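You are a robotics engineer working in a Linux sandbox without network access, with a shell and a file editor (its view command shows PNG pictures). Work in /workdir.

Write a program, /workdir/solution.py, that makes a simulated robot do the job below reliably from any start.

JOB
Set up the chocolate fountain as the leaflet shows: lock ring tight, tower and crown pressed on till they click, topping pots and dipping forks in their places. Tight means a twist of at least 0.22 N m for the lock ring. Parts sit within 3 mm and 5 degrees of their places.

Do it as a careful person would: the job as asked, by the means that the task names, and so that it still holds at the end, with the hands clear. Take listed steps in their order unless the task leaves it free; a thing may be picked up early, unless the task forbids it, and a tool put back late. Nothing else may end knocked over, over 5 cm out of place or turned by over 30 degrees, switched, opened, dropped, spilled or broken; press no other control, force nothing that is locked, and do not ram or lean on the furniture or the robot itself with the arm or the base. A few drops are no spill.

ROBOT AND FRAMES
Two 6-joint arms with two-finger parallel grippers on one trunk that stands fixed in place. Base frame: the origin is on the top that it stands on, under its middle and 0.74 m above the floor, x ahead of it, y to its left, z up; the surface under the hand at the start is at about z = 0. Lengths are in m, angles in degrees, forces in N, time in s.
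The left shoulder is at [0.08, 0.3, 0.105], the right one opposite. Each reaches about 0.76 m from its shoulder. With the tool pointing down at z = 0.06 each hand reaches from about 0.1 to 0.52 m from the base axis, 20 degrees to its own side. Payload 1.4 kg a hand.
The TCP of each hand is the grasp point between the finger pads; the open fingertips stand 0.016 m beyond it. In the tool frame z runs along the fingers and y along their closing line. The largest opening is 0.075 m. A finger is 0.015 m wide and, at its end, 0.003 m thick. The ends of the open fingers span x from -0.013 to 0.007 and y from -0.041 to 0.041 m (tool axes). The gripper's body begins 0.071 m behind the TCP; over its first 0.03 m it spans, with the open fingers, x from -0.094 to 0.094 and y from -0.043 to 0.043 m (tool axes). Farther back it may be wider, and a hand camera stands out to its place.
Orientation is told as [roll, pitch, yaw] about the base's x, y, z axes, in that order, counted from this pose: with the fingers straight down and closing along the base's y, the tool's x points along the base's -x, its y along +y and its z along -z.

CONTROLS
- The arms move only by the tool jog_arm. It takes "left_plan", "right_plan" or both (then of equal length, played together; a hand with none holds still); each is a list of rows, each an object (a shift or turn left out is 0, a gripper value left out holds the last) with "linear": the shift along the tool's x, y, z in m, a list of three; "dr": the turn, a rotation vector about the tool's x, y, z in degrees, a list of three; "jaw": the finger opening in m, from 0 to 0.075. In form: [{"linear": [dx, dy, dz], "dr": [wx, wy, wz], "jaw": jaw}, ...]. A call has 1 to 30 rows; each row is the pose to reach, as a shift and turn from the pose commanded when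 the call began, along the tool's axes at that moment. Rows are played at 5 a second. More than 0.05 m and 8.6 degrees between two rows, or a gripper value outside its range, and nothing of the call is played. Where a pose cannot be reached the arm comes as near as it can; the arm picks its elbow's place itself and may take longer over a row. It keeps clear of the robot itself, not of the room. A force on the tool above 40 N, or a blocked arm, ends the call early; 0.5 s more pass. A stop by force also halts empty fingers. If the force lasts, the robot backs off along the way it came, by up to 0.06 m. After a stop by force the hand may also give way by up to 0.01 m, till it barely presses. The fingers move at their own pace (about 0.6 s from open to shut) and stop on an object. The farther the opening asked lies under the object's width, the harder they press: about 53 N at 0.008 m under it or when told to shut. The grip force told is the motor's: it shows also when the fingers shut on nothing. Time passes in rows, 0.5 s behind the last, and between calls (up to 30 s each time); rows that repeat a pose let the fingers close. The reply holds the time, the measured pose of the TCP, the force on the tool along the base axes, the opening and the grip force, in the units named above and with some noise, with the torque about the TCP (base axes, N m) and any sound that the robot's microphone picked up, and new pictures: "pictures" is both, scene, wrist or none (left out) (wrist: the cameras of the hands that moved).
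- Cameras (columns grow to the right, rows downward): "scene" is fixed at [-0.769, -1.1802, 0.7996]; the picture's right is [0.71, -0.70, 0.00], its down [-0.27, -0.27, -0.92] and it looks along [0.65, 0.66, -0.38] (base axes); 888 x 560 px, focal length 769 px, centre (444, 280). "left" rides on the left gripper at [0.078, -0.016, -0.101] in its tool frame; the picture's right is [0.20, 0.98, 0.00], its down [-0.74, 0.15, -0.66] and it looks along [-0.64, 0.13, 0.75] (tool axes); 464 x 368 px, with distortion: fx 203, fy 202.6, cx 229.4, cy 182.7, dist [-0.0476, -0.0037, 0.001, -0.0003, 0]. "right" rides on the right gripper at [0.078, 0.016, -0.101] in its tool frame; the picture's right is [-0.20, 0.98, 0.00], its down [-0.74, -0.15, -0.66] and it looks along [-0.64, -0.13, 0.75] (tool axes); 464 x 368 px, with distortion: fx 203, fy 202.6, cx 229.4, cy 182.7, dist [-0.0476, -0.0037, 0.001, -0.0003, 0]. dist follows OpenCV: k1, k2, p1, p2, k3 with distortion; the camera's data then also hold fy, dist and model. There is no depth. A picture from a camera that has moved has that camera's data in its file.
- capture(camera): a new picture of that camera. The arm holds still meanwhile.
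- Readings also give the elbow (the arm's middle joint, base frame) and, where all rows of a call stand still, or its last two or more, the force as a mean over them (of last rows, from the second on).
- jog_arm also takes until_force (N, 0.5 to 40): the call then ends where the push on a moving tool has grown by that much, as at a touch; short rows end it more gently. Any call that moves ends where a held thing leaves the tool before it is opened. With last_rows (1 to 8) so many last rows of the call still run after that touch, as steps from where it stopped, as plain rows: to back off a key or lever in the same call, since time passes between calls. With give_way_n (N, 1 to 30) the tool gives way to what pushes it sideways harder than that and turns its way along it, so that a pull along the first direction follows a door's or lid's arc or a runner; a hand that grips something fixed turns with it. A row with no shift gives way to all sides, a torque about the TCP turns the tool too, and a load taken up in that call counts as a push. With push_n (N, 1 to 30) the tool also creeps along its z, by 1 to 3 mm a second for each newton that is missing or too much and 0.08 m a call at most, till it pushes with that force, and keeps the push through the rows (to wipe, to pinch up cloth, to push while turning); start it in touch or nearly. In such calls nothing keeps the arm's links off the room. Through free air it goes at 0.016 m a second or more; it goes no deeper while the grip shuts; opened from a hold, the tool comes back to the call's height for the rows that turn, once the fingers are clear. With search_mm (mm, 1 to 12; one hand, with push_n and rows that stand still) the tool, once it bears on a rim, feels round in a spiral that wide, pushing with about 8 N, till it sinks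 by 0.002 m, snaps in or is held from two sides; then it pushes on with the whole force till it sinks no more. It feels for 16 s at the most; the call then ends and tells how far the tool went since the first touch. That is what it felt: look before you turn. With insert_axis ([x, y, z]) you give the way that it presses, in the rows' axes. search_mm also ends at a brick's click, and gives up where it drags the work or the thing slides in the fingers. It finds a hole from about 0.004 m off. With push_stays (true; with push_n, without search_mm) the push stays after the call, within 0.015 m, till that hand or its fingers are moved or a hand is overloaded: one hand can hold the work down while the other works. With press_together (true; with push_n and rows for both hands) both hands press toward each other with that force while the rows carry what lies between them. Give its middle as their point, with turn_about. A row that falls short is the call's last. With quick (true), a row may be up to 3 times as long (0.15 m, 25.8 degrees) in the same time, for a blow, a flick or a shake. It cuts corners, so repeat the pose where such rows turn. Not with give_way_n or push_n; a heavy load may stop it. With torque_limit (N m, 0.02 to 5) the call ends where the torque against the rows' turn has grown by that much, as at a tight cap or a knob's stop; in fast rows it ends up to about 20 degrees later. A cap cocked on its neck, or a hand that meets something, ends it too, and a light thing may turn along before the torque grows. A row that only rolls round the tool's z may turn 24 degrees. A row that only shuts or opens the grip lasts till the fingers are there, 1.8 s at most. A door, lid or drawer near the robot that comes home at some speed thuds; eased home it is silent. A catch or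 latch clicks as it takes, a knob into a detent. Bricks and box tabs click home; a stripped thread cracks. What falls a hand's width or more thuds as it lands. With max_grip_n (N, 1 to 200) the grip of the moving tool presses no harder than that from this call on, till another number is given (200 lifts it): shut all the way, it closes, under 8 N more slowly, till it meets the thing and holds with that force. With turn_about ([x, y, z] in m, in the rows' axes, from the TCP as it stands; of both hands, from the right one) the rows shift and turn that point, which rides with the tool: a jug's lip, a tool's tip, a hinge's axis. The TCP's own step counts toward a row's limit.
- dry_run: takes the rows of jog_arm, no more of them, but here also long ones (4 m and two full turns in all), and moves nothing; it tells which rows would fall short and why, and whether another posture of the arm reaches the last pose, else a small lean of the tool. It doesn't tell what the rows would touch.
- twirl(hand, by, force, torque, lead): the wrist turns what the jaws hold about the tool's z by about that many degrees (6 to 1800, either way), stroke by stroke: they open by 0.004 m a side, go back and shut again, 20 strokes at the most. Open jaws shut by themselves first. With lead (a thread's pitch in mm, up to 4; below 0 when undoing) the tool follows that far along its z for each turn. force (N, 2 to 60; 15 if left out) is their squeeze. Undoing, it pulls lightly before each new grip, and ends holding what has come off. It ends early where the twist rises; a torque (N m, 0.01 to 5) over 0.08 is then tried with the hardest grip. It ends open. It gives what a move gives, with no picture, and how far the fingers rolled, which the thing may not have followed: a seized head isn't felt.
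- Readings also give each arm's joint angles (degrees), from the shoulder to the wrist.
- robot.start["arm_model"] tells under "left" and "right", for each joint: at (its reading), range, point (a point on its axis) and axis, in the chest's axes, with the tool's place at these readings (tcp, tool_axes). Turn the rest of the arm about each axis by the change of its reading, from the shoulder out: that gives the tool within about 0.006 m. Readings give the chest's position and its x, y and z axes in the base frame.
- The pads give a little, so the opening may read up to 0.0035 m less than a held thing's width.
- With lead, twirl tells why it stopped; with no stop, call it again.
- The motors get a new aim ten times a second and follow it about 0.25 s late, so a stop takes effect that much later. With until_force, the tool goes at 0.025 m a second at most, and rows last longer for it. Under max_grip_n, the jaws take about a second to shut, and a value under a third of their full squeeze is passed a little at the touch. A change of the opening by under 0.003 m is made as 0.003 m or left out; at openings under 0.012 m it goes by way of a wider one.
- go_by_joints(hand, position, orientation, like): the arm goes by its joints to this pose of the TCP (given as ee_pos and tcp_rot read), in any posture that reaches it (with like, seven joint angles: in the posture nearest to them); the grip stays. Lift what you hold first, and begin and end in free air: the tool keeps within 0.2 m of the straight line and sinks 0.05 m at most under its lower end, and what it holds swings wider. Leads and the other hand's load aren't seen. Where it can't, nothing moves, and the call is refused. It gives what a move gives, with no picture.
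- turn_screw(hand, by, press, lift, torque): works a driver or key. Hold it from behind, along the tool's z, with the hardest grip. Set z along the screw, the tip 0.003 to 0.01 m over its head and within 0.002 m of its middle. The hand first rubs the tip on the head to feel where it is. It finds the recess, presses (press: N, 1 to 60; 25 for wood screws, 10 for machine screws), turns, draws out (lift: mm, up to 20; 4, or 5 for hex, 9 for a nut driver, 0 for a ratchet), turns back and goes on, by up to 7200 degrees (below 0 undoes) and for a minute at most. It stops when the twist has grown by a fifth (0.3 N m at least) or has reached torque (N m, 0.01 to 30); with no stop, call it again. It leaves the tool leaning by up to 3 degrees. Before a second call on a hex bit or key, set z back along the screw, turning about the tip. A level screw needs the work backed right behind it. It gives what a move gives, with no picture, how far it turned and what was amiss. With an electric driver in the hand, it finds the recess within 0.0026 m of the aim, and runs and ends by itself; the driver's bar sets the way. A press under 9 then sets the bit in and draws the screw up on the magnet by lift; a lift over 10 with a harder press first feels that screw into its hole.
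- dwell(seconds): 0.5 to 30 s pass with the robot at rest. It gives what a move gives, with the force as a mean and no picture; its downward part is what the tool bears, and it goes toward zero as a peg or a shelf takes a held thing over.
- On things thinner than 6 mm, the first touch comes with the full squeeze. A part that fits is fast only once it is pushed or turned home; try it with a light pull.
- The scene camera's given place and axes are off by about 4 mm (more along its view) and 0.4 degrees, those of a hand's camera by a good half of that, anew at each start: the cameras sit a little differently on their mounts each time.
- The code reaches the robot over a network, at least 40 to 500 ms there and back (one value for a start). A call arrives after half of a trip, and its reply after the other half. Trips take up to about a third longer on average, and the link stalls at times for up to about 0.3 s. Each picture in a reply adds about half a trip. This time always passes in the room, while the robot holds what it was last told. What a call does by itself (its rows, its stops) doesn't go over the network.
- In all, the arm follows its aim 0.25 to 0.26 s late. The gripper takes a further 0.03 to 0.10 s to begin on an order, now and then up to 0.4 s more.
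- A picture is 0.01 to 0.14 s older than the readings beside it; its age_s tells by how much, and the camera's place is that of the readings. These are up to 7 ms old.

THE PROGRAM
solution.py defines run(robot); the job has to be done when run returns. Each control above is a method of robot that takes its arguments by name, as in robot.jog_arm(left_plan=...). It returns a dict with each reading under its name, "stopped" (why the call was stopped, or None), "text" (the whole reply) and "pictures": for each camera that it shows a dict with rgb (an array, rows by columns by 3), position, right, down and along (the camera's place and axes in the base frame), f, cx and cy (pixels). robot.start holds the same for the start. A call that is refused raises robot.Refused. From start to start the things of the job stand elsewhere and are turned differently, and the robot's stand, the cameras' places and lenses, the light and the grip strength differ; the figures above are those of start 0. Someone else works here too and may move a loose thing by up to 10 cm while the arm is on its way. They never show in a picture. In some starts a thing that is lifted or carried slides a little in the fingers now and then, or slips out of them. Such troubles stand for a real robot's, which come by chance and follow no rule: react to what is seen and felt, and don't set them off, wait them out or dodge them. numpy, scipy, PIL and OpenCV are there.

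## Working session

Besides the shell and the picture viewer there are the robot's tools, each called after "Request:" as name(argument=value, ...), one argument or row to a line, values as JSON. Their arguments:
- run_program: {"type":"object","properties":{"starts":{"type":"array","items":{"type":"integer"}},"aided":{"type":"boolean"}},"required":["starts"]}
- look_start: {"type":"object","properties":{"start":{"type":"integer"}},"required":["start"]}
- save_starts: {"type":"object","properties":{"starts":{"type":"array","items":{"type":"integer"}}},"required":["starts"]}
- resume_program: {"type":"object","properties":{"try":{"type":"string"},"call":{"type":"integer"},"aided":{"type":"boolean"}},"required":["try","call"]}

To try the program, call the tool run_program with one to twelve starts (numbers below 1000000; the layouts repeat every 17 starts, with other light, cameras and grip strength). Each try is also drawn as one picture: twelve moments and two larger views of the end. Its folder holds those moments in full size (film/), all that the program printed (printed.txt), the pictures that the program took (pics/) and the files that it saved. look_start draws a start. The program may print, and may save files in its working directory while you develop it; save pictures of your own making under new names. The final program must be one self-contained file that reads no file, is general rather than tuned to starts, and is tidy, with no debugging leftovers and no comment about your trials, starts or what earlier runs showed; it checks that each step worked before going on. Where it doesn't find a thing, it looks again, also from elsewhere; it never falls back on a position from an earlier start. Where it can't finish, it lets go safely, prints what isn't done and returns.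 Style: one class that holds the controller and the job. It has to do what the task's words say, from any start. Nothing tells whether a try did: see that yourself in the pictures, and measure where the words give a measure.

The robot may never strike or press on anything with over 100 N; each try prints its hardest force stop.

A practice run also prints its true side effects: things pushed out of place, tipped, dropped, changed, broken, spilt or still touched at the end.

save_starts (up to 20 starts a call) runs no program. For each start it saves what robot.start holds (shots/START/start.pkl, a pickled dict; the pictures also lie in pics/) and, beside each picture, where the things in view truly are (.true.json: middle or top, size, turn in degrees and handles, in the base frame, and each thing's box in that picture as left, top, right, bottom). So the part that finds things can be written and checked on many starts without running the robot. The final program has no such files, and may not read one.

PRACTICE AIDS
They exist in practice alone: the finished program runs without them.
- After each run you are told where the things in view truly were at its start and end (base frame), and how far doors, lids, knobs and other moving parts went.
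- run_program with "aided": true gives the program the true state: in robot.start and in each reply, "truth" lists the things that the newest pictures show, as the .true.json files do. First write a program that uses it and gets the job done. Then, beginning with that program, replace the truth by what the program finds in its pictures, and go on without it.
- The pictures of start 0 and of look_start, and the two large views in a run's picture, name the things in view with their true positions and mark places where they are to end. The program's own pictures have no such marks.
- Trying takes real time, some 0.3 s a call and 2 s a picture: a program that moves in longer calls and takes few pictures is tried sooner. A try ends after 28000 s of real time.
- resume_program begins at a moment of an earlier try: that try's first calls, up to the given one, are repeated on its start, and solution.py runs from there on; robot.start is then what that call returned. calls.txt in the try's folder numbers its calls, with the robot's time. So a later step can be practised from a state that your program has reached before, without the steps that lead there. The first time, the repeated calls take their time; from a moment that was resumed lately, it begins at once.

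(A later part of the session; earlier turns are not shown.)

View /workdir/v/sc1.png

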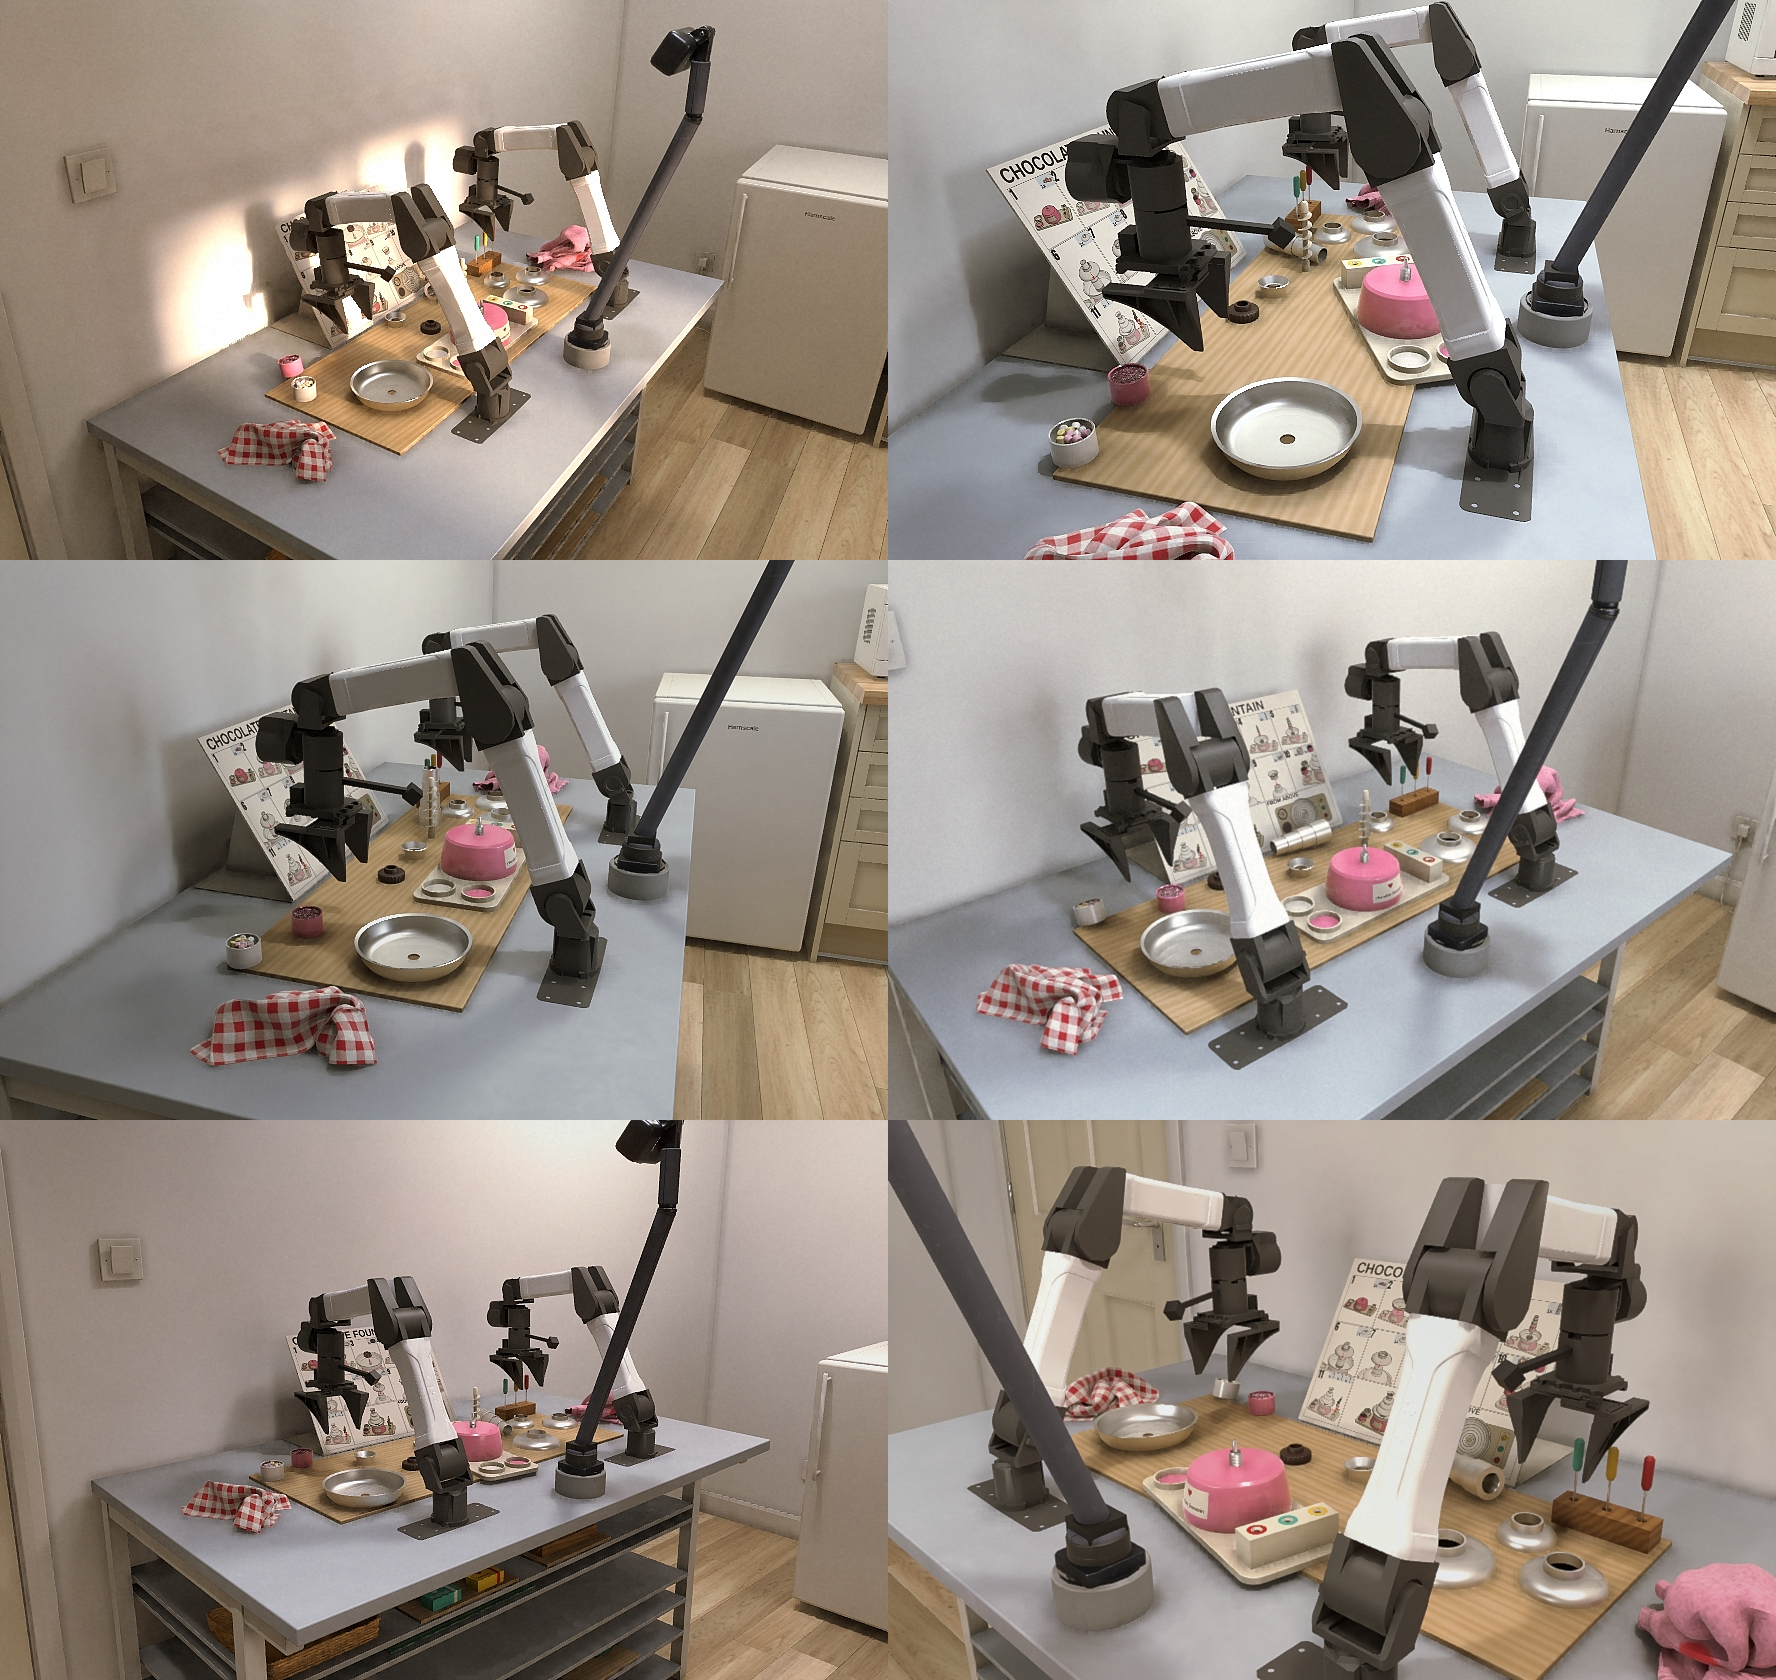

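```bash
cd /workdir; mkdir -p dev; cat > dev/lib0.py <<'EOF'
import numpy as np, pickle, time, os
from scipy.spatial.transform import Rotation as Rot
R0 = np.diag([-1., 1., -1.])
def rpy2R(r): return Rot.from_euler('xyz', r, degrees=True).as_matrix() @ R0
def R2rpy(R): return Rot.from_matrix(R @ R0).as_euler('xyz', degrees=True)
class Dev:
    def __init__(s, robot):
        s.robot = robot; s.last = robot.start; s.log = [('start', {}, robot.start)]
        s.cmd = {h: s.meas(h) for h in ('left', 'right')}
    def meas(s, h): return np.array(s.last[h+'_ee_pos']), rpy2R(s.last[h+'_tcp_rot'])
    def call(s, name, **kw):
        r = getattr(s.robot, name)(**kw)
        s.log.append((name, kw, r))
        if 'left_ee_pos' in r or 'right_ee_pos' in r: s.last = {**s.last, **r}
        return r
    def move(s, h, p, R=None, jaw=None, step=0.03, astep=7., hold=0, **kw):
        p0, R_0 = s.cmd[h]
        p = np.array(p, float)
        if R is None: R = R_0
        rv = Rot.from_matrix(R_0.T @ R).as_rotvec(degrees=True)
        n = max(1, int(np.ceil(max(np.linalg.norm(p-p0)/step, np.linalg.norm(rv)/astep))))
        if n + hold > 30:
            s.move(h, (p+p0)/2, R_0 @ Rot.from_rotvec(rv/2, degrees=True).as_matrix(), jaw, step, astep)
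            return s.move(h, p, R, jaw, step, astep, hold, **kw)
        rows = []
        for i in list(range(1, n+1)) + [n]*hold:
            row = {'linear': (R_0.T @ (p-p0) * i/n).tolist(), 'dr': (rv*i/n).tolist()}
            if jaw is not None: row['jaw'] = jaw
            rows.append(row)
        r = s.call('jog_arm', **{h+'_plan': rows}, **kw)
        s.cmd[h] = (p, R)
        pm, Rm = s.meas(h)
        print(h, 'cmd', p.round(4), R2rpy(R).round(1), 'err', ((pm-p)*1000).round(1), Rot.from_matrix(Rm @ R.T).as_rotvec(degrees=True).round(1), 'F', r[h+'_force'], 'q', r[h+'_joint angles'], r['stopped'])
        return r
    def save(s): pickle.dump(s.log, open('log.pkl', 'wb'))
EOF
cat dev/lib0.py > solution.py; cat >> solution.py <<'EOF'
def run(robot):
    print(os.getcwd(), [a for a in dir(robot) if not a.startswith('_')])
    d = Dev(robot)
    r = d.move('right', [0.396, -0.297, 0.25], rpy2R([0,0,0]), pictures='wrist')
    print(r['text']); print(r.keys())
    d.move('left', [0.398, 0.297, 0.25], rpy2R([0,0,0]), pictures='wrist')
    d.move('left', [0.45, 0.12, 0.25], rpy2R([0,-25,0]), pictures='wrist')
    d.move('left', [0.54, 0.12, 0.23], rpy2R([0,-25,0]), pictures='wrist')
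    d.move('left', [0.54, 0.02, 0.23], rpy2R([0,-25,0]), pictures='wrist')
    d.move('left', [0.53, -0.06, 0.23], rpy2R([0,-25,-10]), pictures='wrist')
    d.move('left', [0.50, 0.02, 0.17], rpy2R([0,-25,0]), pictures='wrist')
    d.move('left', [0.50, 0.12, 0.15], rpy2R([0,-25,0]), pictures='wrist')
    d.move('left', [0.398, 0.297, 0.25], rpy2R([0,0,0]))
    d.move('left', [0.25, 0.10, 0.22], rpy2R([0,25,-20]), pictures='wrist')
    r = d.call('capture', camera='scene')
    print(r['text'], r.keys())
    d.save()
EOF
```

```text
(no output)
```

Request:
run_program(
  starts=[0],
  aided=true,
)

```text
start 0: the program ran to its end; ended at 19 s after 11 calls; force stops 0; side effects: none; picture: runs/002_start0/film.png
truly, at the start (base frame, m): fountain base middle [0.227, 0.022, 0.06], turned -105.0 degrees; fountain basin middle [0.277, 0.324, 0.023], turned 47.0 degrees; auger middle [0.41, -0.105, 0.07], turned -90.0 degrees; large tier middle [0.295, -0.225, 0.023], turned -90.0 degrees; medium tier middle [0.34, -0.346, 0.022], turned -90.0 degrees; small tier middle [0.405, -0.267, 0.021], turned -90.0 degrees; pink topping pot middle [0.483, 0.308, 0.024], turned -54.0 degrees; white topping pot middle [0.523, 0.441, 0.022], turned 40.0 degrees; red dipping fork middle [0.482, -0.372, 0.066], turned -90.0 degrees; teal dipping fork middle [0.482, -0.288, 0.066], turned -90.0 degrees; yellow dipping fork middle [0.482, -0.33, 0.066], turned -90.0 degrees; lock ring middle [0.47, 0.173, 0.019], turned -101.0 degrees; fountain tower middle [0.458, -0.152, 0.029], turned 97.0 degrees; fountain crown middle [0.438, 0.049, 0.019], turned 37.0 degrees; fork holder middle [0.482, -0.33, 0.023], turned 0.0 degrees; pink t-shirt middle [0.316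, -0.529, 0.032], its own corners (two of the hem, then the upper outer ends) [[0.32, -0.608, 0.001], [0.312, -0.536, 0.001], [0.414, -0.48, 0.001], [0.239, -0.584, 0.001]], the middle of its top edge [0.338, -0.445, 0.005], 20% lying open
truly, at the end (base frame, m): fountain base middle [0.227, 0.022, 0.06], turned -105.0 degrees; fountain basin middle [0.277, 0.324, 0.023], turned 47.0 degrees; auger middle [0.41, -0.105, 0.07], turned -90.0 degrees; large tier middle [0.295, -0.225, 0.023], turned -90.0 degrees; medium tier middle [0.34, -0.346, 0.022], turned -90.0 degrees; small tier middle [0.405, -0.267, 0.021], turned -90.0 degrees; pink topping pot middle [0.484, 0.322, 0.024], turned -54.0 degrees; white topping pot middle [0.523, 0.441, 0.022], turned 40.0 degrees; red dipping fork middle [0.482, -0.372, 0.066], turned -90.0 degrees; teal dipping fork middle [0.482, -0.288, 0.066], turned -90.0 degrees; yellow dipping fork middle [0.482, -0.33, 0.066], turned -90.0 degrees; lock ring middle [0.47, 0.173, 0.019], turned -101.0 degrees; fountain tower middle [0.469, -0.151, 0.029], turned 16.0 degrees; fountain crown middle [0.438, 0.049, 0.019], turned 37.0 degrees; fork holder middle [0.482, -0.33, 0.023], turned 0.0 degrees; pink t-shirt middle [0.316, -0.529, 0.032], its own corners (two of the hem, then the upper outer ends) [[0.32, -0.608, 0.001], [0.312, -0.536, 0.001], [0.414, -0.48, 0.001], [0.239, -0.584, 0.001]], the middle of its top edge [0.338, -0.445, 0.005], 20% lying open
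t_tcp_rot: [0.3, 1.5, 0.1]
right_force: [-1.2, 0.6, -0.2]
right_moment: [-0.01, 0.01, 0.0]
right_finger_gap: 0.075
right_gripper_force: 0.0
right_joint angles: [0.4, 26.5, 0.0, 67.2, 87.8, 89.7, 0.2]
right_elbow: [0.1978, -0.2989, 0.3409]
right hand out of reach, approached as far as the arm can: row 2 (row 2: joint 4 at its end (1 is at the shoulder); short by 0.027 m and 0.0 degrees)
right joints allow a turn about the tool's z of: [120.0, -120.0]
chest position: [-0.0001, 0.0001, 0.1049]
chest axes: [[1.0, 0.0, 0.0], [0.0, 1.0, 0.0], [0.0, 0.0, 1.0]]
dict_keys(['stopped', 'text', 'time_s', 'left_ee_pos', 'left_tcp_rot', 'left_force', 'left_moment', 'left_finger_gap', 'left_gripper_force', 'left_joint angles', 'left_elbow', 'right_ee_pos', 'right_tcp_rot', 'right_force', 'right_moment', 'right_finger_gap', 'right_gripper_force', 'right_joint angles', 'right_elbow', 'right hand out of reach, approached as far as the arm can', "right joints allow a turn about the tool's z of", 'chest position', 'chest axes', 'truth', 'pictures'])
left cmd [0.398 0.297 0.25 ] [0. 0. 0.] err [  -1.6   -0.3 -101.5] [-0.2  0.8 -0.1] F [-1.2, 0.0, -1.9] q [0.4, 26.0, 0.0, 67.3, 87.5, 89.8, 0.3] None
left cmd [0.45 0.12 0.25] [  0. -25.   0.] err [  -1.4   -0.6 -100. ] [-0.4  0.6 -0.1] F [-4.0, 2.6, -1.2] q [26.5, 23.6, 0.0, 70.8, 63.5, 100.3, 24.5] None
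left cmd [0.54 0.12 0.23] [  0. -25.   0.] err [  -4.     1.1 -103.9] [0.3 1.5 0.3] F [-3.6, 1.4, -2.3] q [21.8, 49.7, 0.0, 33.5, 75.0, 98.9, 20.3] None
left cmd [0.54 0.02 0.23] [  0. -25.   0.] err [  -4.8   77.4 -110.6] [0.4 2.2 0.1] F [3.2, -1.8, 0.2] q [24.3, 58.4, 0.0, 18.1, 82.7, 99.5, 22.5] None
left cmd [ 0.53 -0.06  0.23] [  0. -25. -10.] err [  7.8 146.8 -95.3] [-1.  -0.6  9. ] F [-2.4, 0.5, 0.2] q [25.2, 57.6, 0.0, 16.4, 81.9, 99.5, 22.4] None
left cmd [0.5  0.02 0.17] [  0. -25.   0.] err [  -6.8  140.  -106.8] [-0.3  0.3  8.5] F [-1.6, -1.0, 0.3] q [19.6, 29.7, 0.0, 81.6, 46.6, 101.1, 25.9] None
left cmd [0.5  0.12 0.15] [  0. -25.   0.] err [ -21.1  136.7 -102.7] [-0.5  0.4  8.6] F [2.5, -0.2, 0.3] q [6.8, 22.0, 0.0, 96.7, 37.4, 96.0, 14.2] None
left cmd [0.398 0.297 0.25 ] [0. 0. 0.] err [ -48.   123.5 -102.4] [-0.1  0.2  9. ] F [1.8, 0.5, 0.1] q [-20.9, 19.5, 0.0, 76.6, 84.2, 89.9, -12.0] None
left cmd [0.25 0.1  0.22] [  0.  25. -20.] err [ 35.7 200.9 -91.4] [ -1.1 -10.8  17.6] F [3.2, -0.7, -0.2] q [0.9, 12.0, 0.0, 94.6, 87.5, 91.3, -1.1] None
taken dict_keys(['stopped', 'text', 'taken', 'truth', 'pictures'])
```

```bash
cd /workdir; ls -R runs/002_start0 | head -60; cat runs/002_start0/calls.txt | cut -c1-200; head -c 1500 runs/002_start0/printed.txt; python3 -c "
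import pickle
for s in [0,5,9]:
    st=pickle.load(open(f'shots/{s}/start.pkl','rb'))
    print(st['arm_model']['left']['point'], st['arm_model']['left']['at'], st['arm_model']['left']['tcp'], st['left_ee_pos'], st['chest position'], st['pictures']['left']['f'], st['pictures']['left']['cx'], st['pictures']['left']['dist'])
"
```

```text
runs/002_start0:
calls.txt
film
film.png
log.pkl
pics
printed.txt
solution.py

runs/002_start0/film:
00_0s.png
01_0s.png
02_7s.png
03_7s.png
04_7s.png
05_13s.png
06_13s.png
07_18s.png
08_18s.png
09_18s.png
10_19s.png
11_19s.png

runs/002_start0/pics:
000_left.json
000_left.png
000_right.json
000_right.png
000_scene.json
000_scene.png
001_right.json
001_right.png
002_left.json
002_left.png
003_left.json
003_left.png
004_left.json
004_left.png
006_left.json
006_left.png
007_left.json
007_left.png
008_left.json
008_left.png
009_left.json
009_left.png
012_left.json
012_left.png
013_scene.json
013_scene.png
1 1.1 s jog_arm
2 2.6 s jog_arm
3 5.0 s jog_arm
4 6.9 s jog_arm
5 8.4 s jog_arm
6 9.6 s jog_arm
7 11.4 s jog_arm
8 13.3 s jog_arm
9 15.9 s jog_arm
10 17.9 s jog_arm
11 18.5 s capture
/workdir/runs/002_start0 ['Refused', 'start']
right cmd [ 0.396 -0.297  0.25 ] [0. 0. 0.] err [-3.000e-01  1.000e-01 -1.037e+02] [0.3 1.5 0.1] F [-1.2, 0.6, -0.2] q [0.4, 26.5, 0.0, 67.2, 87.8, 89.7, 0.2] None
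time_s: 1.1
left_ee_pos: [0.3976, 0.2968, 0.1186]
left_tcp_rot: [-0.2, 1.2, -0.1]
left_force: [-0.1, -0.3, 0.6]
left_moment: [-0.01, 0.03, 0.03]
left_finger_gap: 0.075
left_gripper_force: 0.1
left_joint angles: [0.4, 25.8, 0.0, 74.5, 80.9, 89.8, 0.3]
left_elbow: [0.1952, 0.2992, 0.3429]
right_ee_pos: [0.3957, -0.2969, 0.1463]
right_tcp_rot: [0.3, 1.5, 0.1]
right_force: [-1.2, 0.6, -0.2]
right_moment: [-0.01, 0.01, 0.0]
right_finger_gap: 0.075
right_gripper_force: 0.0
right_joint angles: [0.4, 26.5, 0.0, 67.2, 87.8, 89.7, 0.2]
right_elbow: [0.1978, -0.2989, 0.3409]
right hand out of reach, approached as far as the arm can: row 2 (row 2: joint 4 at its end (1 is at the shoulder); short by 0.027 m and 0.0 degrees)
right joints allow a turn about the tool's z of: [120.0, -120.0]
chest position: [-0.0001, 0.0001, 0.1049]
chest axes: [[1.0, 0.0, 0.0], [0.0, 1.0, 0.0], [0.0, 0.0, 1.0]]
dict_keys(['stopped', 'text', 'time_s', 'left_ee_pos', 'left_tcp_rot', 'left_force', 'left_moment', 'left_finger_gap', 'left_gripper_force', 'left_joint angles', 'left_elbow', 'right_ee_pos', 'right_tcp_rot', 'right_force', 'right_moment', 'right_finger_gap', 'right_gripper_force', 'right_joint angles', 'right_elbow', 'right hand out of reach, approached as far as the arm can', "right joints all[[0.06, 0.3, -0.0409], [0.08, 0.2998, 0.0], [0.08, 0.2998, 0.0], [0.1949, 0.2991, 0.2377], [0.4466, 0.2975, 0.2531], [0.4846, 0.2972, 0.1783], [0.4444, 0.2974, 0.1438]] [0.37, 25.79, 0.0, 74.49, 80.89, 89.79, 0.34] [0.3977, 0.2969, 0.0137] [0.3976, 0.297, 0.1186] [-0.0001, 0.0001, 0.1049] 203.0 229.4 [-0.0476 -0.0037  0.001  -0.0003  0.    ]
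[[0.06, 0.3, -0.0409], [0.08, 0.2999, 0.0], [0.08, 0.2999, 0.0], [0.1948, 0.2991, 0.2378], [0.4469, 0.2976, 0.2456], [0.485, 0.2974, 0.1709], [0.4449, 0.2974, 0.1363]] [0.36, 25.77, 0.0, 76.21, 79.07, 89.72, 0.32] [0.3985, 0.2968, 0.0061] [0.3985, 0.2969, 0.1112] [-0.0002, -0.0002, 0.105] 203.0 229.4 [-0.0476 -0.0037  0.001  -0.0003  0.    ]
[[0.06, 0.3, -0.0409], [0.08, 0.2998, 0.0], [0.08, 0.2998, 0.0], [0.1942, 0.299, 0.2381], [0.4462, 0.2972, 0.248], [0.4842, 0.297, 0.1732], [0.4439, 0.2971, 0.1387]] [0.41, 25.62, 0.0, 75.88, 79.68, 89.75, 0.36] [0.3972, 0.2966, 0.0087] [0.3972, 0.2967, 0.1136] [-0.0002, 0.0, 0.1052] 203.0 229.4 [-0.0476 -0.0037  0.001  -0.0003  0.    ]
```

View /workdir/runs/002_start0/film.png

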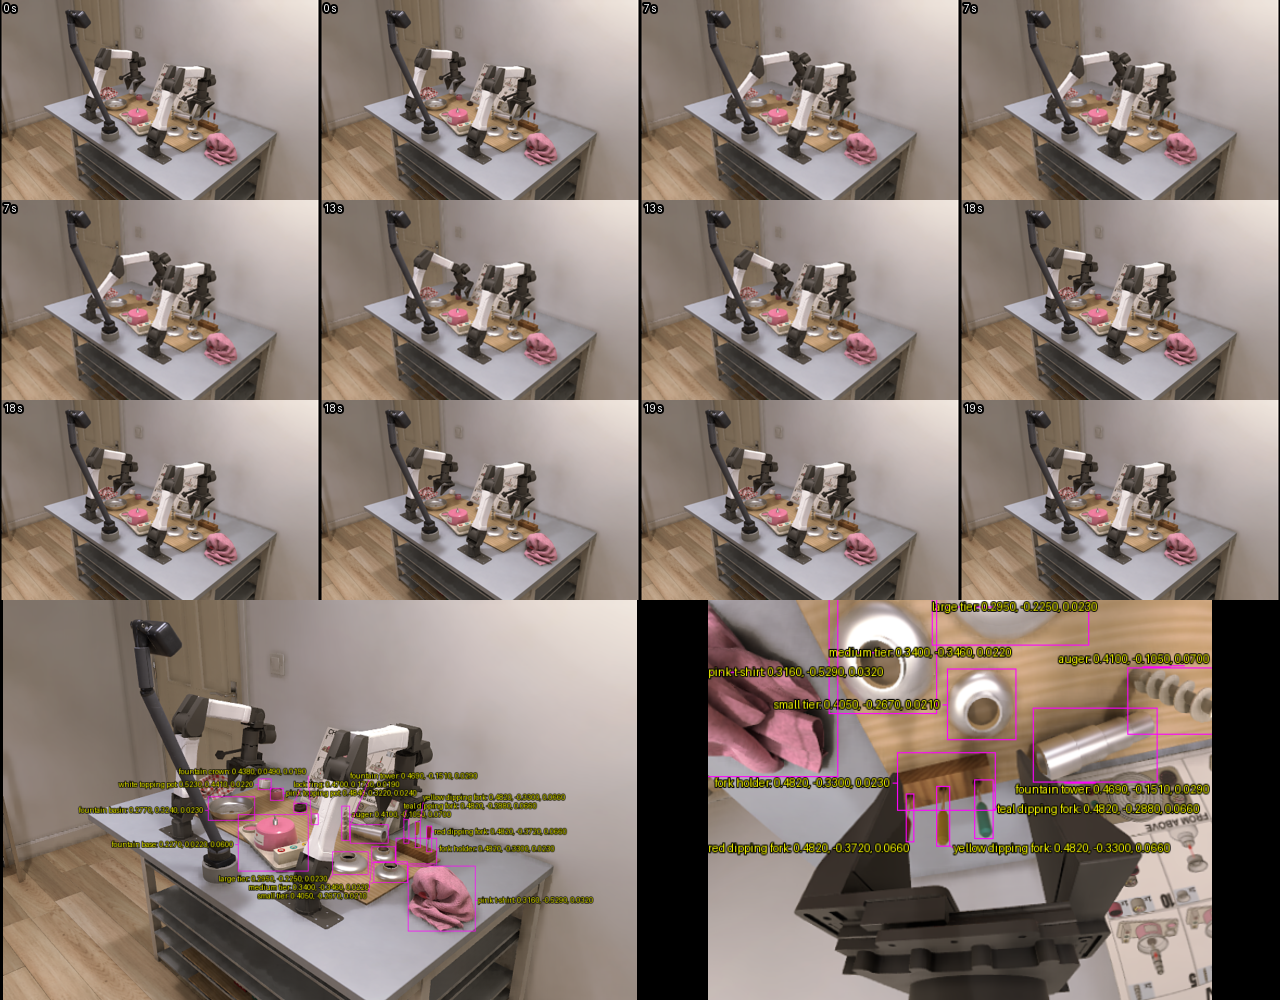

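```bash
cd /workdir; cat > dev/sheet.py <<'EOF'
import sys
from PIL import Image, ImageDraw
def sheet(paths, out, cols=2, scale=1.0, rot=False, crop=None):
    ims=[]
    for p in paths:
        im=Image.open(p).convert('RGB')
        if crop: im=im.crop(crop)
        if rot and 'scene' not in p: im=im.rotate(180)
        im=im.resize((int(im.width*scale),int(im.height*scale)),Image.LANCZOS)
        ImageDraw.Draw(im).text((3,3),'/'.join(p.split('/')[-3::2]),fill=(0,255,255))
        ims.append(im)
    w=max(i.width for i in ims); h=max(i.height for i in ims)
    W=Image.new('RGB',(w*cols,h*((len(ims)+cols-1)//cols)))
    for k,i in enumerate(ims): W.paste(i,((k%cols)*w,(k//cols)*h))
    W.save(out)
if __name__=='__main__':
    import argparse
    a=argparse.ArgumentParser(); a.add_argument('paths',nargs='+'); a.add_argument('-o',default='v/s.png'); a.add_argument('-c',type=int,default=2); a.add_argument('-s',type=float,default=1.0); a.add_argument('-r',action='store_true'); a.add_argument('--crop',type=int,nargs=4)
    a=a.parse_args(); sheet(a.paths,a.o,a.c,a.s,a.r,a.crop)
EOF
python3 dev/sheet.py runs/002_start0/pics/00{3,4,6,7}_left.png -s 1.6 -r
```

```text
(no output)
```

View /workdir/v/s.png

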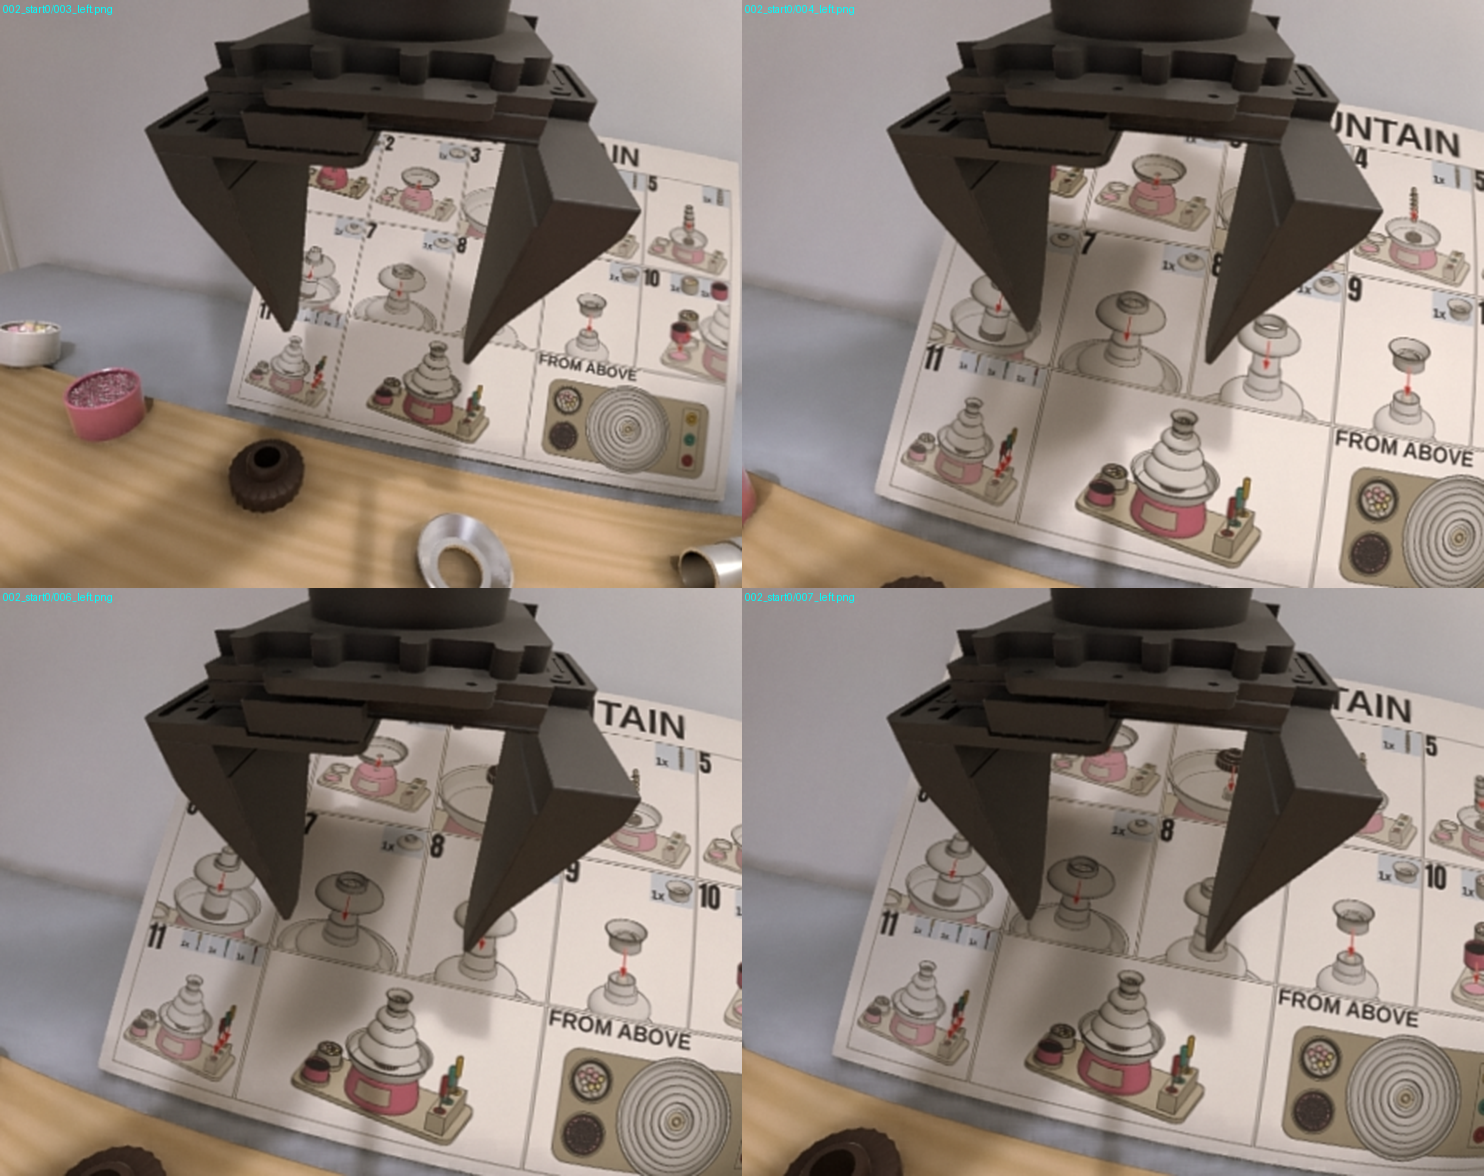

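```bash
cd /workdir; cat > dev/kin.py <<'EOF'
import numpy as np
from scipy.spatial.transform import Rotation as Rot
R0 = np.diag([-1., 1., -1.])
SIDE = {'left': 1., 'right': -1.}
def rpy2R(r): return Rot.from_euler('xyz', r, degrees=True).as_matrix() @ R0
def R2rpy(R): return Rot.from_matrix(R @ R0).as_euler('xyz', degrees=True)
def rx(a): c, s = np.cos(np.radians(a)), np.sin(np.radians(a)); return np.array([[1, 0, 0], [0, c, -s], [0, s, c]])
def ry(a): c, s = np.cos(np.radians(a)), np.sin(np.radians(a)); return np.array([[c, 0, s], [0, 1, 0], [-s, 0, c]])
def rz(a): c, s = np.cos(np.radians(a)), np.sin(np.radians(a)); return np.array([[c, -s, 0], [s, c, 0], [0, 0, 1]])
L1, L2, BEND, L3, L4, OFF = 0.264, 0.25224, 13.76, 0.074, 0.1664, 0.044
QLO = np.array([-148., -88, 2, -88, 2, -118]); QHI = np.array([173., 118, 175, 88, 178, 118])
def chain(h, q):
    s = SIDE[h]
    R = rz(-s*q[0]); p = np.array([0.06, 0.3*s, 0.105]) + R @ [0.02, 0, 0]; P = [p]
    R = R @ ry(q[1]); p = p + R @ [0, 0, L1]; P.append(p)
    R = R @ ry(q[2]); p = p + R @ ry(-BEND) @ [0, 0, L2]; P.append(p)
    R = R @ ry(q[3]); p = p + R @ [0, 0, L3]; P.append(p)
    R = R @ rx(-s*(q[4]-90)) @ rz(-s*q[5]); p = p + R @ [OFF, 0, L4]; P.append(p)
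    return P, R
def fk(h, q):
    P, R = chain(h, q); return P[-1], R
def ik(h, p, R):
    s = SIDE[h]
    w = p - R @ [OFF, 0, L4] - [0.06, 0.3*s, 0.105]
    a = np.degrees(np.arctan2(w[1], w[0]))
    M = rz(-a) @ R
    pitch = np.degrees(np.arctan2(M[0, 2], M[2, 2])) % 360
    side = np.degrees(np.arcsin(np.clip(-M[1, 2], -1, 1)))
    roll = np.degrees(np.arctan2(M[1, 0], M[1, 1]))
    r = np.hypot(w[0], w[1]) - 0.02 - L3*np.sin(np.radians(pitch)); z = w[2] - L3*np.cos(np.radians(pitch))
    c = (r*r+z*z-L1*L1-L2*L2)/(2*L1*L2)
    if abs(c) > 1: return None
    e = np.arccos(c)
    q2 = np.degrees(np.arctan2(r, z) - np.arctan2(L2*np.sin(e), L1+L2*np.cos(e)))
    q3 = np.degrees(e) + BEND
    return np.array([-s*a, q2, q3, pitch-q2-q3, 90-s*side, -s*roll])
def margin(h, p, R):
    q = ik(h, np.asarray(p, float), R)
    if q is None: return -99
    return min((q-QLO).min(), (QHI-q).min(), q[2]-BEND-15)
def getq(r, h): return np.delete(np.array(r[h+'_joint angles']), 2)
EOF
cat > dev/t1.py <<'EOF'
import pickle,sys; sys.path.insert(0,'dev')
from kin import *
np.set_printoptions(precision=2,suppress=True,linewidth=200)
for n,kw,r in pickle.load(open('runs/002_start0/log.pkl','rb'))[:-1]:
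    for h in ('left','right')[:2 if n=='start' else 1]:
        q=getq(r,h); p,R=fk(h,q); Rm=rpy2R(r[h+'_tcp_rot'])
        print(h,q,(p-r[h+'_ee_pos'])*1000,Rot.from_matrix(R@Rm.T).as_rotvec(degrees=True), ik(h,np.array(r[h+'_ee_pos']),Rm)-q)
r=pickle.load(open('runs/002_start0/log.pkl','rb'))[3][2]; print(r['truth'].keys() if isinstance(r['truth'],dict) else r['truth'][:2])
EOF
python3 dev/t1.py
```

```text
left [ 0.4 25.8 74.5 80.9 89.8  0.3] [ 0.04 -0.17 -0.12] [ 0.01  0.   -0.1 ] [-0.04 -0.01 -0.01  0.02 -0.01  0.06]
right [ 0.4 26.3 73.  82.7 89.7  0.3] [0.17 0.35 0.17] [-0.01 -0.1   0.  ] [-0.06  0.06 -0.02  0.06 -0.01 -0.06]
left [ 0.4 25.8 74.5 80.9 89.8  0.3] [ 0.04  0.03 -0.12] [ 0.01  0.   -0.  ] [ 0.   -0.01 -0.01  0.02 -0.01  0.  ]
left [ 0.4 26.  67.3 87.5 89.8  0.3] [ 0.01  0.14 -0.18] [ 0.  0. -0.] [ 0.02  0.   -0.05  0.04 -0.    0.02]
left [ 26.5  23.6  70.8  63.5 100.3  24.5] [-0.18  0.13 -0.4 ] [0.06 0.13 0.02] [ 0.   -0.09  0.07 -0.12 -0.   -0.01]
left [21.8 49.7 33.5 75.  98.9 20.3] [ 0.2  -0.08 -0.63] [ 0.06  0.04 -0.03] [-0.01 -0.14  0.11 -0.03 -0.03  0.03]
left [24.3 58.4 18.1 82.7 99.5 22.5] [ 0.12 -0.1  -0.17] [ 0.01  0.02 -0.03] [-0.   -0.43  0.81 -0.41  0.01  0.03]
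left [25.2 57.6 16.4 81.9 99.5 22.4] [0.17 0.36 0.46] [-0.03 -0.08  0.05] [ 0.04  0.77 -1.47  0.78 -0.01 -0.01]
left [ 19.6  29.7  81.6  46.6 101.1  25.9] [-0.28 -0.17 -0.15] [ 0.04  0.1  -0.05] [-0.03 -0.05  0.07 -0.12  0.01  0.02]
left [ 6.8 22.  96.7 37.4 96.  14.2] [0.02 0.05 0.18] [ 0.07  0.02 -0.01] [-0.02 -0.01  0.06 -0.07 -0.07  0.01]
left [-20.9  19.5  76.6  84.2  89.9 -12. ] [ 0.01 -0.27 -0.31] [-0.07  0.06 -0.1 ] [-0.03 -0.05 -0.02 -0.02  0.04  0.07]
left [ 0.9 12.  94.6 87.5 91.3 -1.1] [-0.05  0.18 -0.25] [ 0.02 -0.08 -0.04] [ 0.01  0.08 -0.12  0.12 -0.03  0.04]
[{'name': 'fountain base', 'centre': [0.227, 0.022, 0.06], 'size': [0.32, 0.144, 0.103], 'yaw': -105.0, 'tilt': 0, 'foot_top_z': [0.008, 0.111]}, {'name': 'fountain basin', 'centre': [0.277, 0.324, 0.023], 'size': [0.16, 0.16, 0.03], 'yaw': 47.0, 'tilt': 0, 'foot_top_z': [0.008, 0.038]}]
```

```bash
cd /workdir; cat dev/kin.py > dev/lib1.py; cat >> dev/lib1.py <<'EOF'
import pickle, time, os
np.set_printoptions(precision=2, suppress=True, linewidth=220)
CAM_P = {'left': np.array([0.078, -0.016, -0.101]), 'right': np.array([0.078, 0.016, -0.101])}
def _cam(s):
    a = np.array([-0.6434, 0.13*s, 0.7544]); a /= np.linalg.norm(a)
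    r = np.array([0.2023*s, 0.9793, 0.]); r -= a*(a@r); r /= np.linalg.norm(r)
    return np.column_stack([r, np.cross(a, r), a])
CAM_R = {'left': _cam(1), 'right': _cam(-1)}
def hand_points(h):
    P = []
    for t in np.linspace(0, 1, 5):
        for y in (-0.043, 0.043):
            P += [[0.007, y, 0.016-0.087*t], [-0.013-0.081*t, y, 0.016-0.087*t]]
    for x in (-0.094, -0.044, 0.007):
        for y in (-0.05, 0, 0.05): P += [[x, y, -0.071], [x, y, -0.10]]
    for d in np.vstack([np.eye(3), -np.eye(3)]):
        P += [CAM_P[h]+[0.008, 0, -0.008]+0.022*d, np.array([-0.044, 0, -0.166])+0.035*d, np.array([-0.09, 0, -0.19])+0.035*d]
    return np.array(P)
HP = {h: hand_points(h) for h in SIDE}
class Dev:
    def __init__(s, robot):
        s.robot = robot; s.last = robot.start; s.log = [('start', {}, robot.start)]
        s.qc = {h: ik(h, *s.meas(h)) for h in SIDE}
    def meas(s, h): return np.array(s.last[h+'_ee_pos']), rpy2R(s.last[h+'_tcp_rot'])
    def qm(s, h): return ik(h, *s.meas(h))
    def call(s, name, **kw):
        r = getattr(s.robot, name)(**kw)
        s.log.append((name, dict(kw, qc=dict(s.qc)), r))
        if 'left_ee_pos' in r or 'right_ee_pos' in r: s.last = {**s.last, **r}
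        return r
    def play(s, h, Q, jaw=None, **kw):
        while len(Q):
            part, Q = Q[:30], Q[30:]
            p0, R_0 = fk(h, s.qc[h]); rows = []
            for q in part:
                p, R = fk(h, q)
                row = {'linear': (R_0.T @ (p-p0)).tolist(), 'dr': Rot.from_matrix(R_0.T @ R).as_rotvec(degrees=True).tolist()}
                if jaw is not None: row['jaw'] = jaw
                rows.append(row)
            s.qc[h] = np.array(part[-1])
            k = dict(kw)
            if len(Q): k.pop('pictures', None)
            r = s.call('jog_arm', **{h+'_plan': rows}, **k)
            odd = [k for k in r if 'reach' in k or 'clear' in k]
            if odd or r['stopped']: print('!!', r['stopped'], [(k, r[k]) for k in odd])
        return r
    def jpath(s, h, q0, q1, step=0.04, astep=7.5):
        n = 1
        while True:
            Q = [q0+(q1-q0)*i/n for i in range(n+1)]; F = [fk(h, q) for q in Q]
            if all(np.linalg.norm(a[0]-b[0]) < step and np.degrees(Rot.from_matrix(a[1].T@b[1]).magnitude()) < astep for a, b in zip(F, F[1:])): return Q[1:]
            n += 1
    def jmove(s, h, q, hold=0, **kw):
        q = np.array(q, float)
        return s.play(h, s.jpath(h, s.qc[h], q) + [q]*hold, **kw)
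    def save(s): pickle.dump(s.log, open('log.pkl', 'wb'))
EOF
cat dev/lib1.py > solution.py; cat >> solution.py <<'EOF'
def run(robot):
    d = Dev(robot)
    for h in SIDE:
        d.jmove(h, [0, 15, 70, 70, 90, 0])
        print(h, d.qm(h)-d.qc[h])
    for h, q0 in (('left', [30, 10, 80, 65, 90, 0.]), ('right', [0, 35, 50, 70, 70, 30.])):
        q0 = np.array(q0)
        d.jmove(h, q0); print(h, d.qm(h)-d.qc[h])
        d.call('dwell', seconds=2); print(h, 'dwell', d.qm(h)-d.qc[h])
        for a in [.3, .6, .9, 1.2, 1.5, 2, 3, 2.7, 2.4, 2.1, 1.8, 1.5, 1.2, .9, .6, 0, -1, -2, -3, -2.5, -2, -1.5, -1, -.5, 0]:
            r = d.jmove(h, q0+a); print('%5.1f' % a, d.qm(h)-q0, d.qm(h)-d.qc[h], r[h+'_force'], r['time_s'])
        d.call('dwell', seconds=3); print(h, 'dwell', d.qm(h)-d.qc[h])
        d.play(h, [q0+a for a in (1.5,1.5,-1.2,-1.2,.9,.9,-.6,-.6,.3,.3,0)]); print('dither', d.qm(h)-d.qc[h])
    d.save()
EOF
```

```text
(no output)
```

Request:
run_program(
  starts=[0],
)

```text
start 0: the program crashed; ended at 78 s after 60 calls; force stops 0; side effects: none; picture: runs/003_start0/film.png
truly, at the start (base frame, m): fountain base middle [0.227, 0.022, 0.06], turned -105.0 degrees; fountain basin middle [0.277, 0.324, 0.023], turned 47.0 degrees; auger middle [0.41, -0.105, 0.07], turned -90.0 degrees; large tier middle [0.295, -0.225, 0.023], turned -90.0 degrees; medium tier middle [0.34, -0.346, 0.022], turned -90.0 degrees; small tier middle [0.405, -0.267, 0.021], turned -90.0 degrees; pink topping pot middle [0.483, 0.308, 0.024], turned -54.0 degrees; white topping pot middle [0.523, 0.441, 0.022], turned 40.0 degrees; red dipping fork middle [0.482, -0.372, 0.066], turned -90.0 degrees; teal dipping fork middle [0.482, -0.288,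 0.066], turned -90.0 degrees; yellow dipping fork middle [0.482, -0.33, 0.066], turned -90.0 degrees; lock ring middle [0.47, 0.173, 0.019], turned -101.0 degrees; fountain tower middle [0.458, -0.152, 0.029], turned 97.0 degrees; fountain crown middle [0.438, 0.049, 0.019], turned 37.0 degrees; fork holder middle [0.482, -0.33, 0.023], turned 0.0 degrees; pink t-shirt middle [0.316, -0.529, 0.032], its own corners (two of the hem, then the upper outer ends) [[0.32, -0.608, 0.001], [0.312, -0.536, 0.001], [0.414, -0.48, 0.001], [0.239, -0.584, 0.001]], the middle of its top edge [0.338, -0.445, 0.005], 20% lying open
truly, at the end (base frame, m): fountain base middle [0.227, 0.022, 0.06], turned -105.0 degrees; fountain basin middle [0.277, 0.324, 0.023], turned 47.0 degrees; auger middle [0.41, -0.105, 0.07], turned -90.0 degrees; large tier middle [0.295, -0.225, 0.023], turned -90.0 degrees; medium tier middle [0.34, -0.346, 0.022], turned -90.0 degrees; small tier middle [0.405, -0.267, 0.021], turned -90.0 degrees; pink topping pot middle [0.483, 0.308, 0.024], turned -54.0 degrees; white topping pot middle [0.523, 0.441, 0.022], turned 40.0 degrees; red dipping fork middle [0.482, -0.372, 0.066], turned -90.0 degrees; teal dipping fork middle [0.482, -0.288, 0.066], turned -90.0 degrees; yellow dipping fork middle [0.482, -0.33, 0.066], turned -90.0 degrees; lock ring middle [0.47, 0.173, 0.019], turned -101.0 degrees; fountain tower middle [0.458, -0.152, 0.029], turned 97.0 degrees; fountain crown middle [0.438, 0.049, 0.019], turned 37.0 degrees; fork holder middle [0.482, -0.33, 0.023], turned 0.0 degrees; fountain board middle [0.345, 0.03, 0.012], turned -90.0 degrees
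0.12  0.04  0.23] [-0.6, 0.1, -1.2] 57.4
  1.8 [1.8  2.13 1.83 1.94 1.84 1.69] [ 0.    0.33  0.03  0.14  0.04 -0.11] [3.3, 0.9, 0.2] 58.4
  1.5 [1.65 1.89 1.58 1.61 1.73 1.61] [0.15 0.39 0.08 0.11 0.23 0.11] [0.3, 0.8, 0.0] 59.5
  1.2 [1.4  1.26 1.27 1.14 1.49 1.6 ] [ 0.2   0.06  0.07 -0.06  0.29  0.4 ] [2.2, -0.1, 0.8] 60.5
  0.9 [1.09 1.05 1.21 0.67 1.   1.  ] [ 0.19  0.15  0.31 -0.23  0.1   0.1 ] [7.6, 0.0, 2.4] 61.7
  0.6 [0.8  0.88 0.62 0.68 0.68 0.79] [0.2  0.28 0.02 0.08 0.08 0.19] [6.0, 0.5, 3.5] 62.7
  0.0 [ 0.08  0.28  0.01  0.14  0.33 -0.1 ] [ 0.08  0.28  0.01  0.14  0.33 -0.1 ] [-4.6, 1.5, -3.5] 63.8
 -1.0 [-0.89 -0.84 -0.5  -1.04 -0.8  -0.54] [ 0.11  0.16  0.5  -0.04  0.2   0.46] [0.3, 0.8, -0.9] 64.9
 -2.0 [-1.97 -1.47 -2.24 -1.54 -1.64 -2.05] [ 0.03  0.53 -0.24  0.46  0.36 -0.05] [-3.8, 0.2, -3.1] 65.9
 -3.0 [-2.92 -2.81 -2.85 -2.96 -2.62 -3.08] [ 0.08  0.19  0.15  0.04  0.38 -0.08] [-0.5, 1.0, -0.3] 67.0
 -2.5 [-2.7  -3.01 -1.56 -3.3  -2.59 -2.81] [-0.2  -0.51  0.94 -0.8  -0.09 -0.31] [6.3, -1.0, 3.4] 68.0
 -2.0 [-2.05 -2.29 -1.71 -2.13 -2.02 -2.17] [-0.05 -0.29  0.29 -0.13 -0.02 -0.17] [2.9, -1.5, 0.6] 69.1
 -1.5 [-1.46 -1.93 -1.1  -1.82 -1.18 -1.44] [ 0.04 -0.43  0.4  -0.32  0.32  0.06] [-3.9, -0.3, -2.9] 70.2
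 -1.0 [-1.09 -1.14 -1.08 -0.84 -1.05 -1.13] [-0.09 -0.14 -0.08  0.16 -0.05 -0.13] [-7.1, 0.2, -4.6] 71.2
 -0.5 [-0.62 -0.78 -0.36 -0.68 -0.5  -0.47] [-0.12 -0.28  0.14 -0.18 -0.    0.03] [3.8, 0.0, 2.3] 72.4
  0.0 [-0.04 -0.19  0.15 -0.22 -0.03 -0.21] [-0.04 -0.19  0.15 -0.22 -0.03 -0.21] [4.7, -0.1, 1.9] 73.4
right dwell [-0.07 -0.14  0.12 -0.19 -0.08 -0.34]
Traceback (most recent call last):
  File "solution.py", line 110, in run
    d.play(h, [q0+a for a in (1.5,1.5,-1.2,-1.2,.9,.9,-.6,-.6,.3,.3,0)]); print('dither', d.qm(h)-d.qc[h])
    ~~~~~~^^^^^^^^^^^^^^^^^^^^^^^^^^^^^^^^^^^^^^^^^^^^^^^^^^^^^^^^^^^^^^
  File "solution.py", line 84, in play
    r = s.call('jog_arm', **{h+'_plan': rows}, **k)
  File "solution.py", line 68, in call
    r = getattr(s.robot, name)(**kw)
Refused: row 3 steps farther than a row can; nothing moved
```

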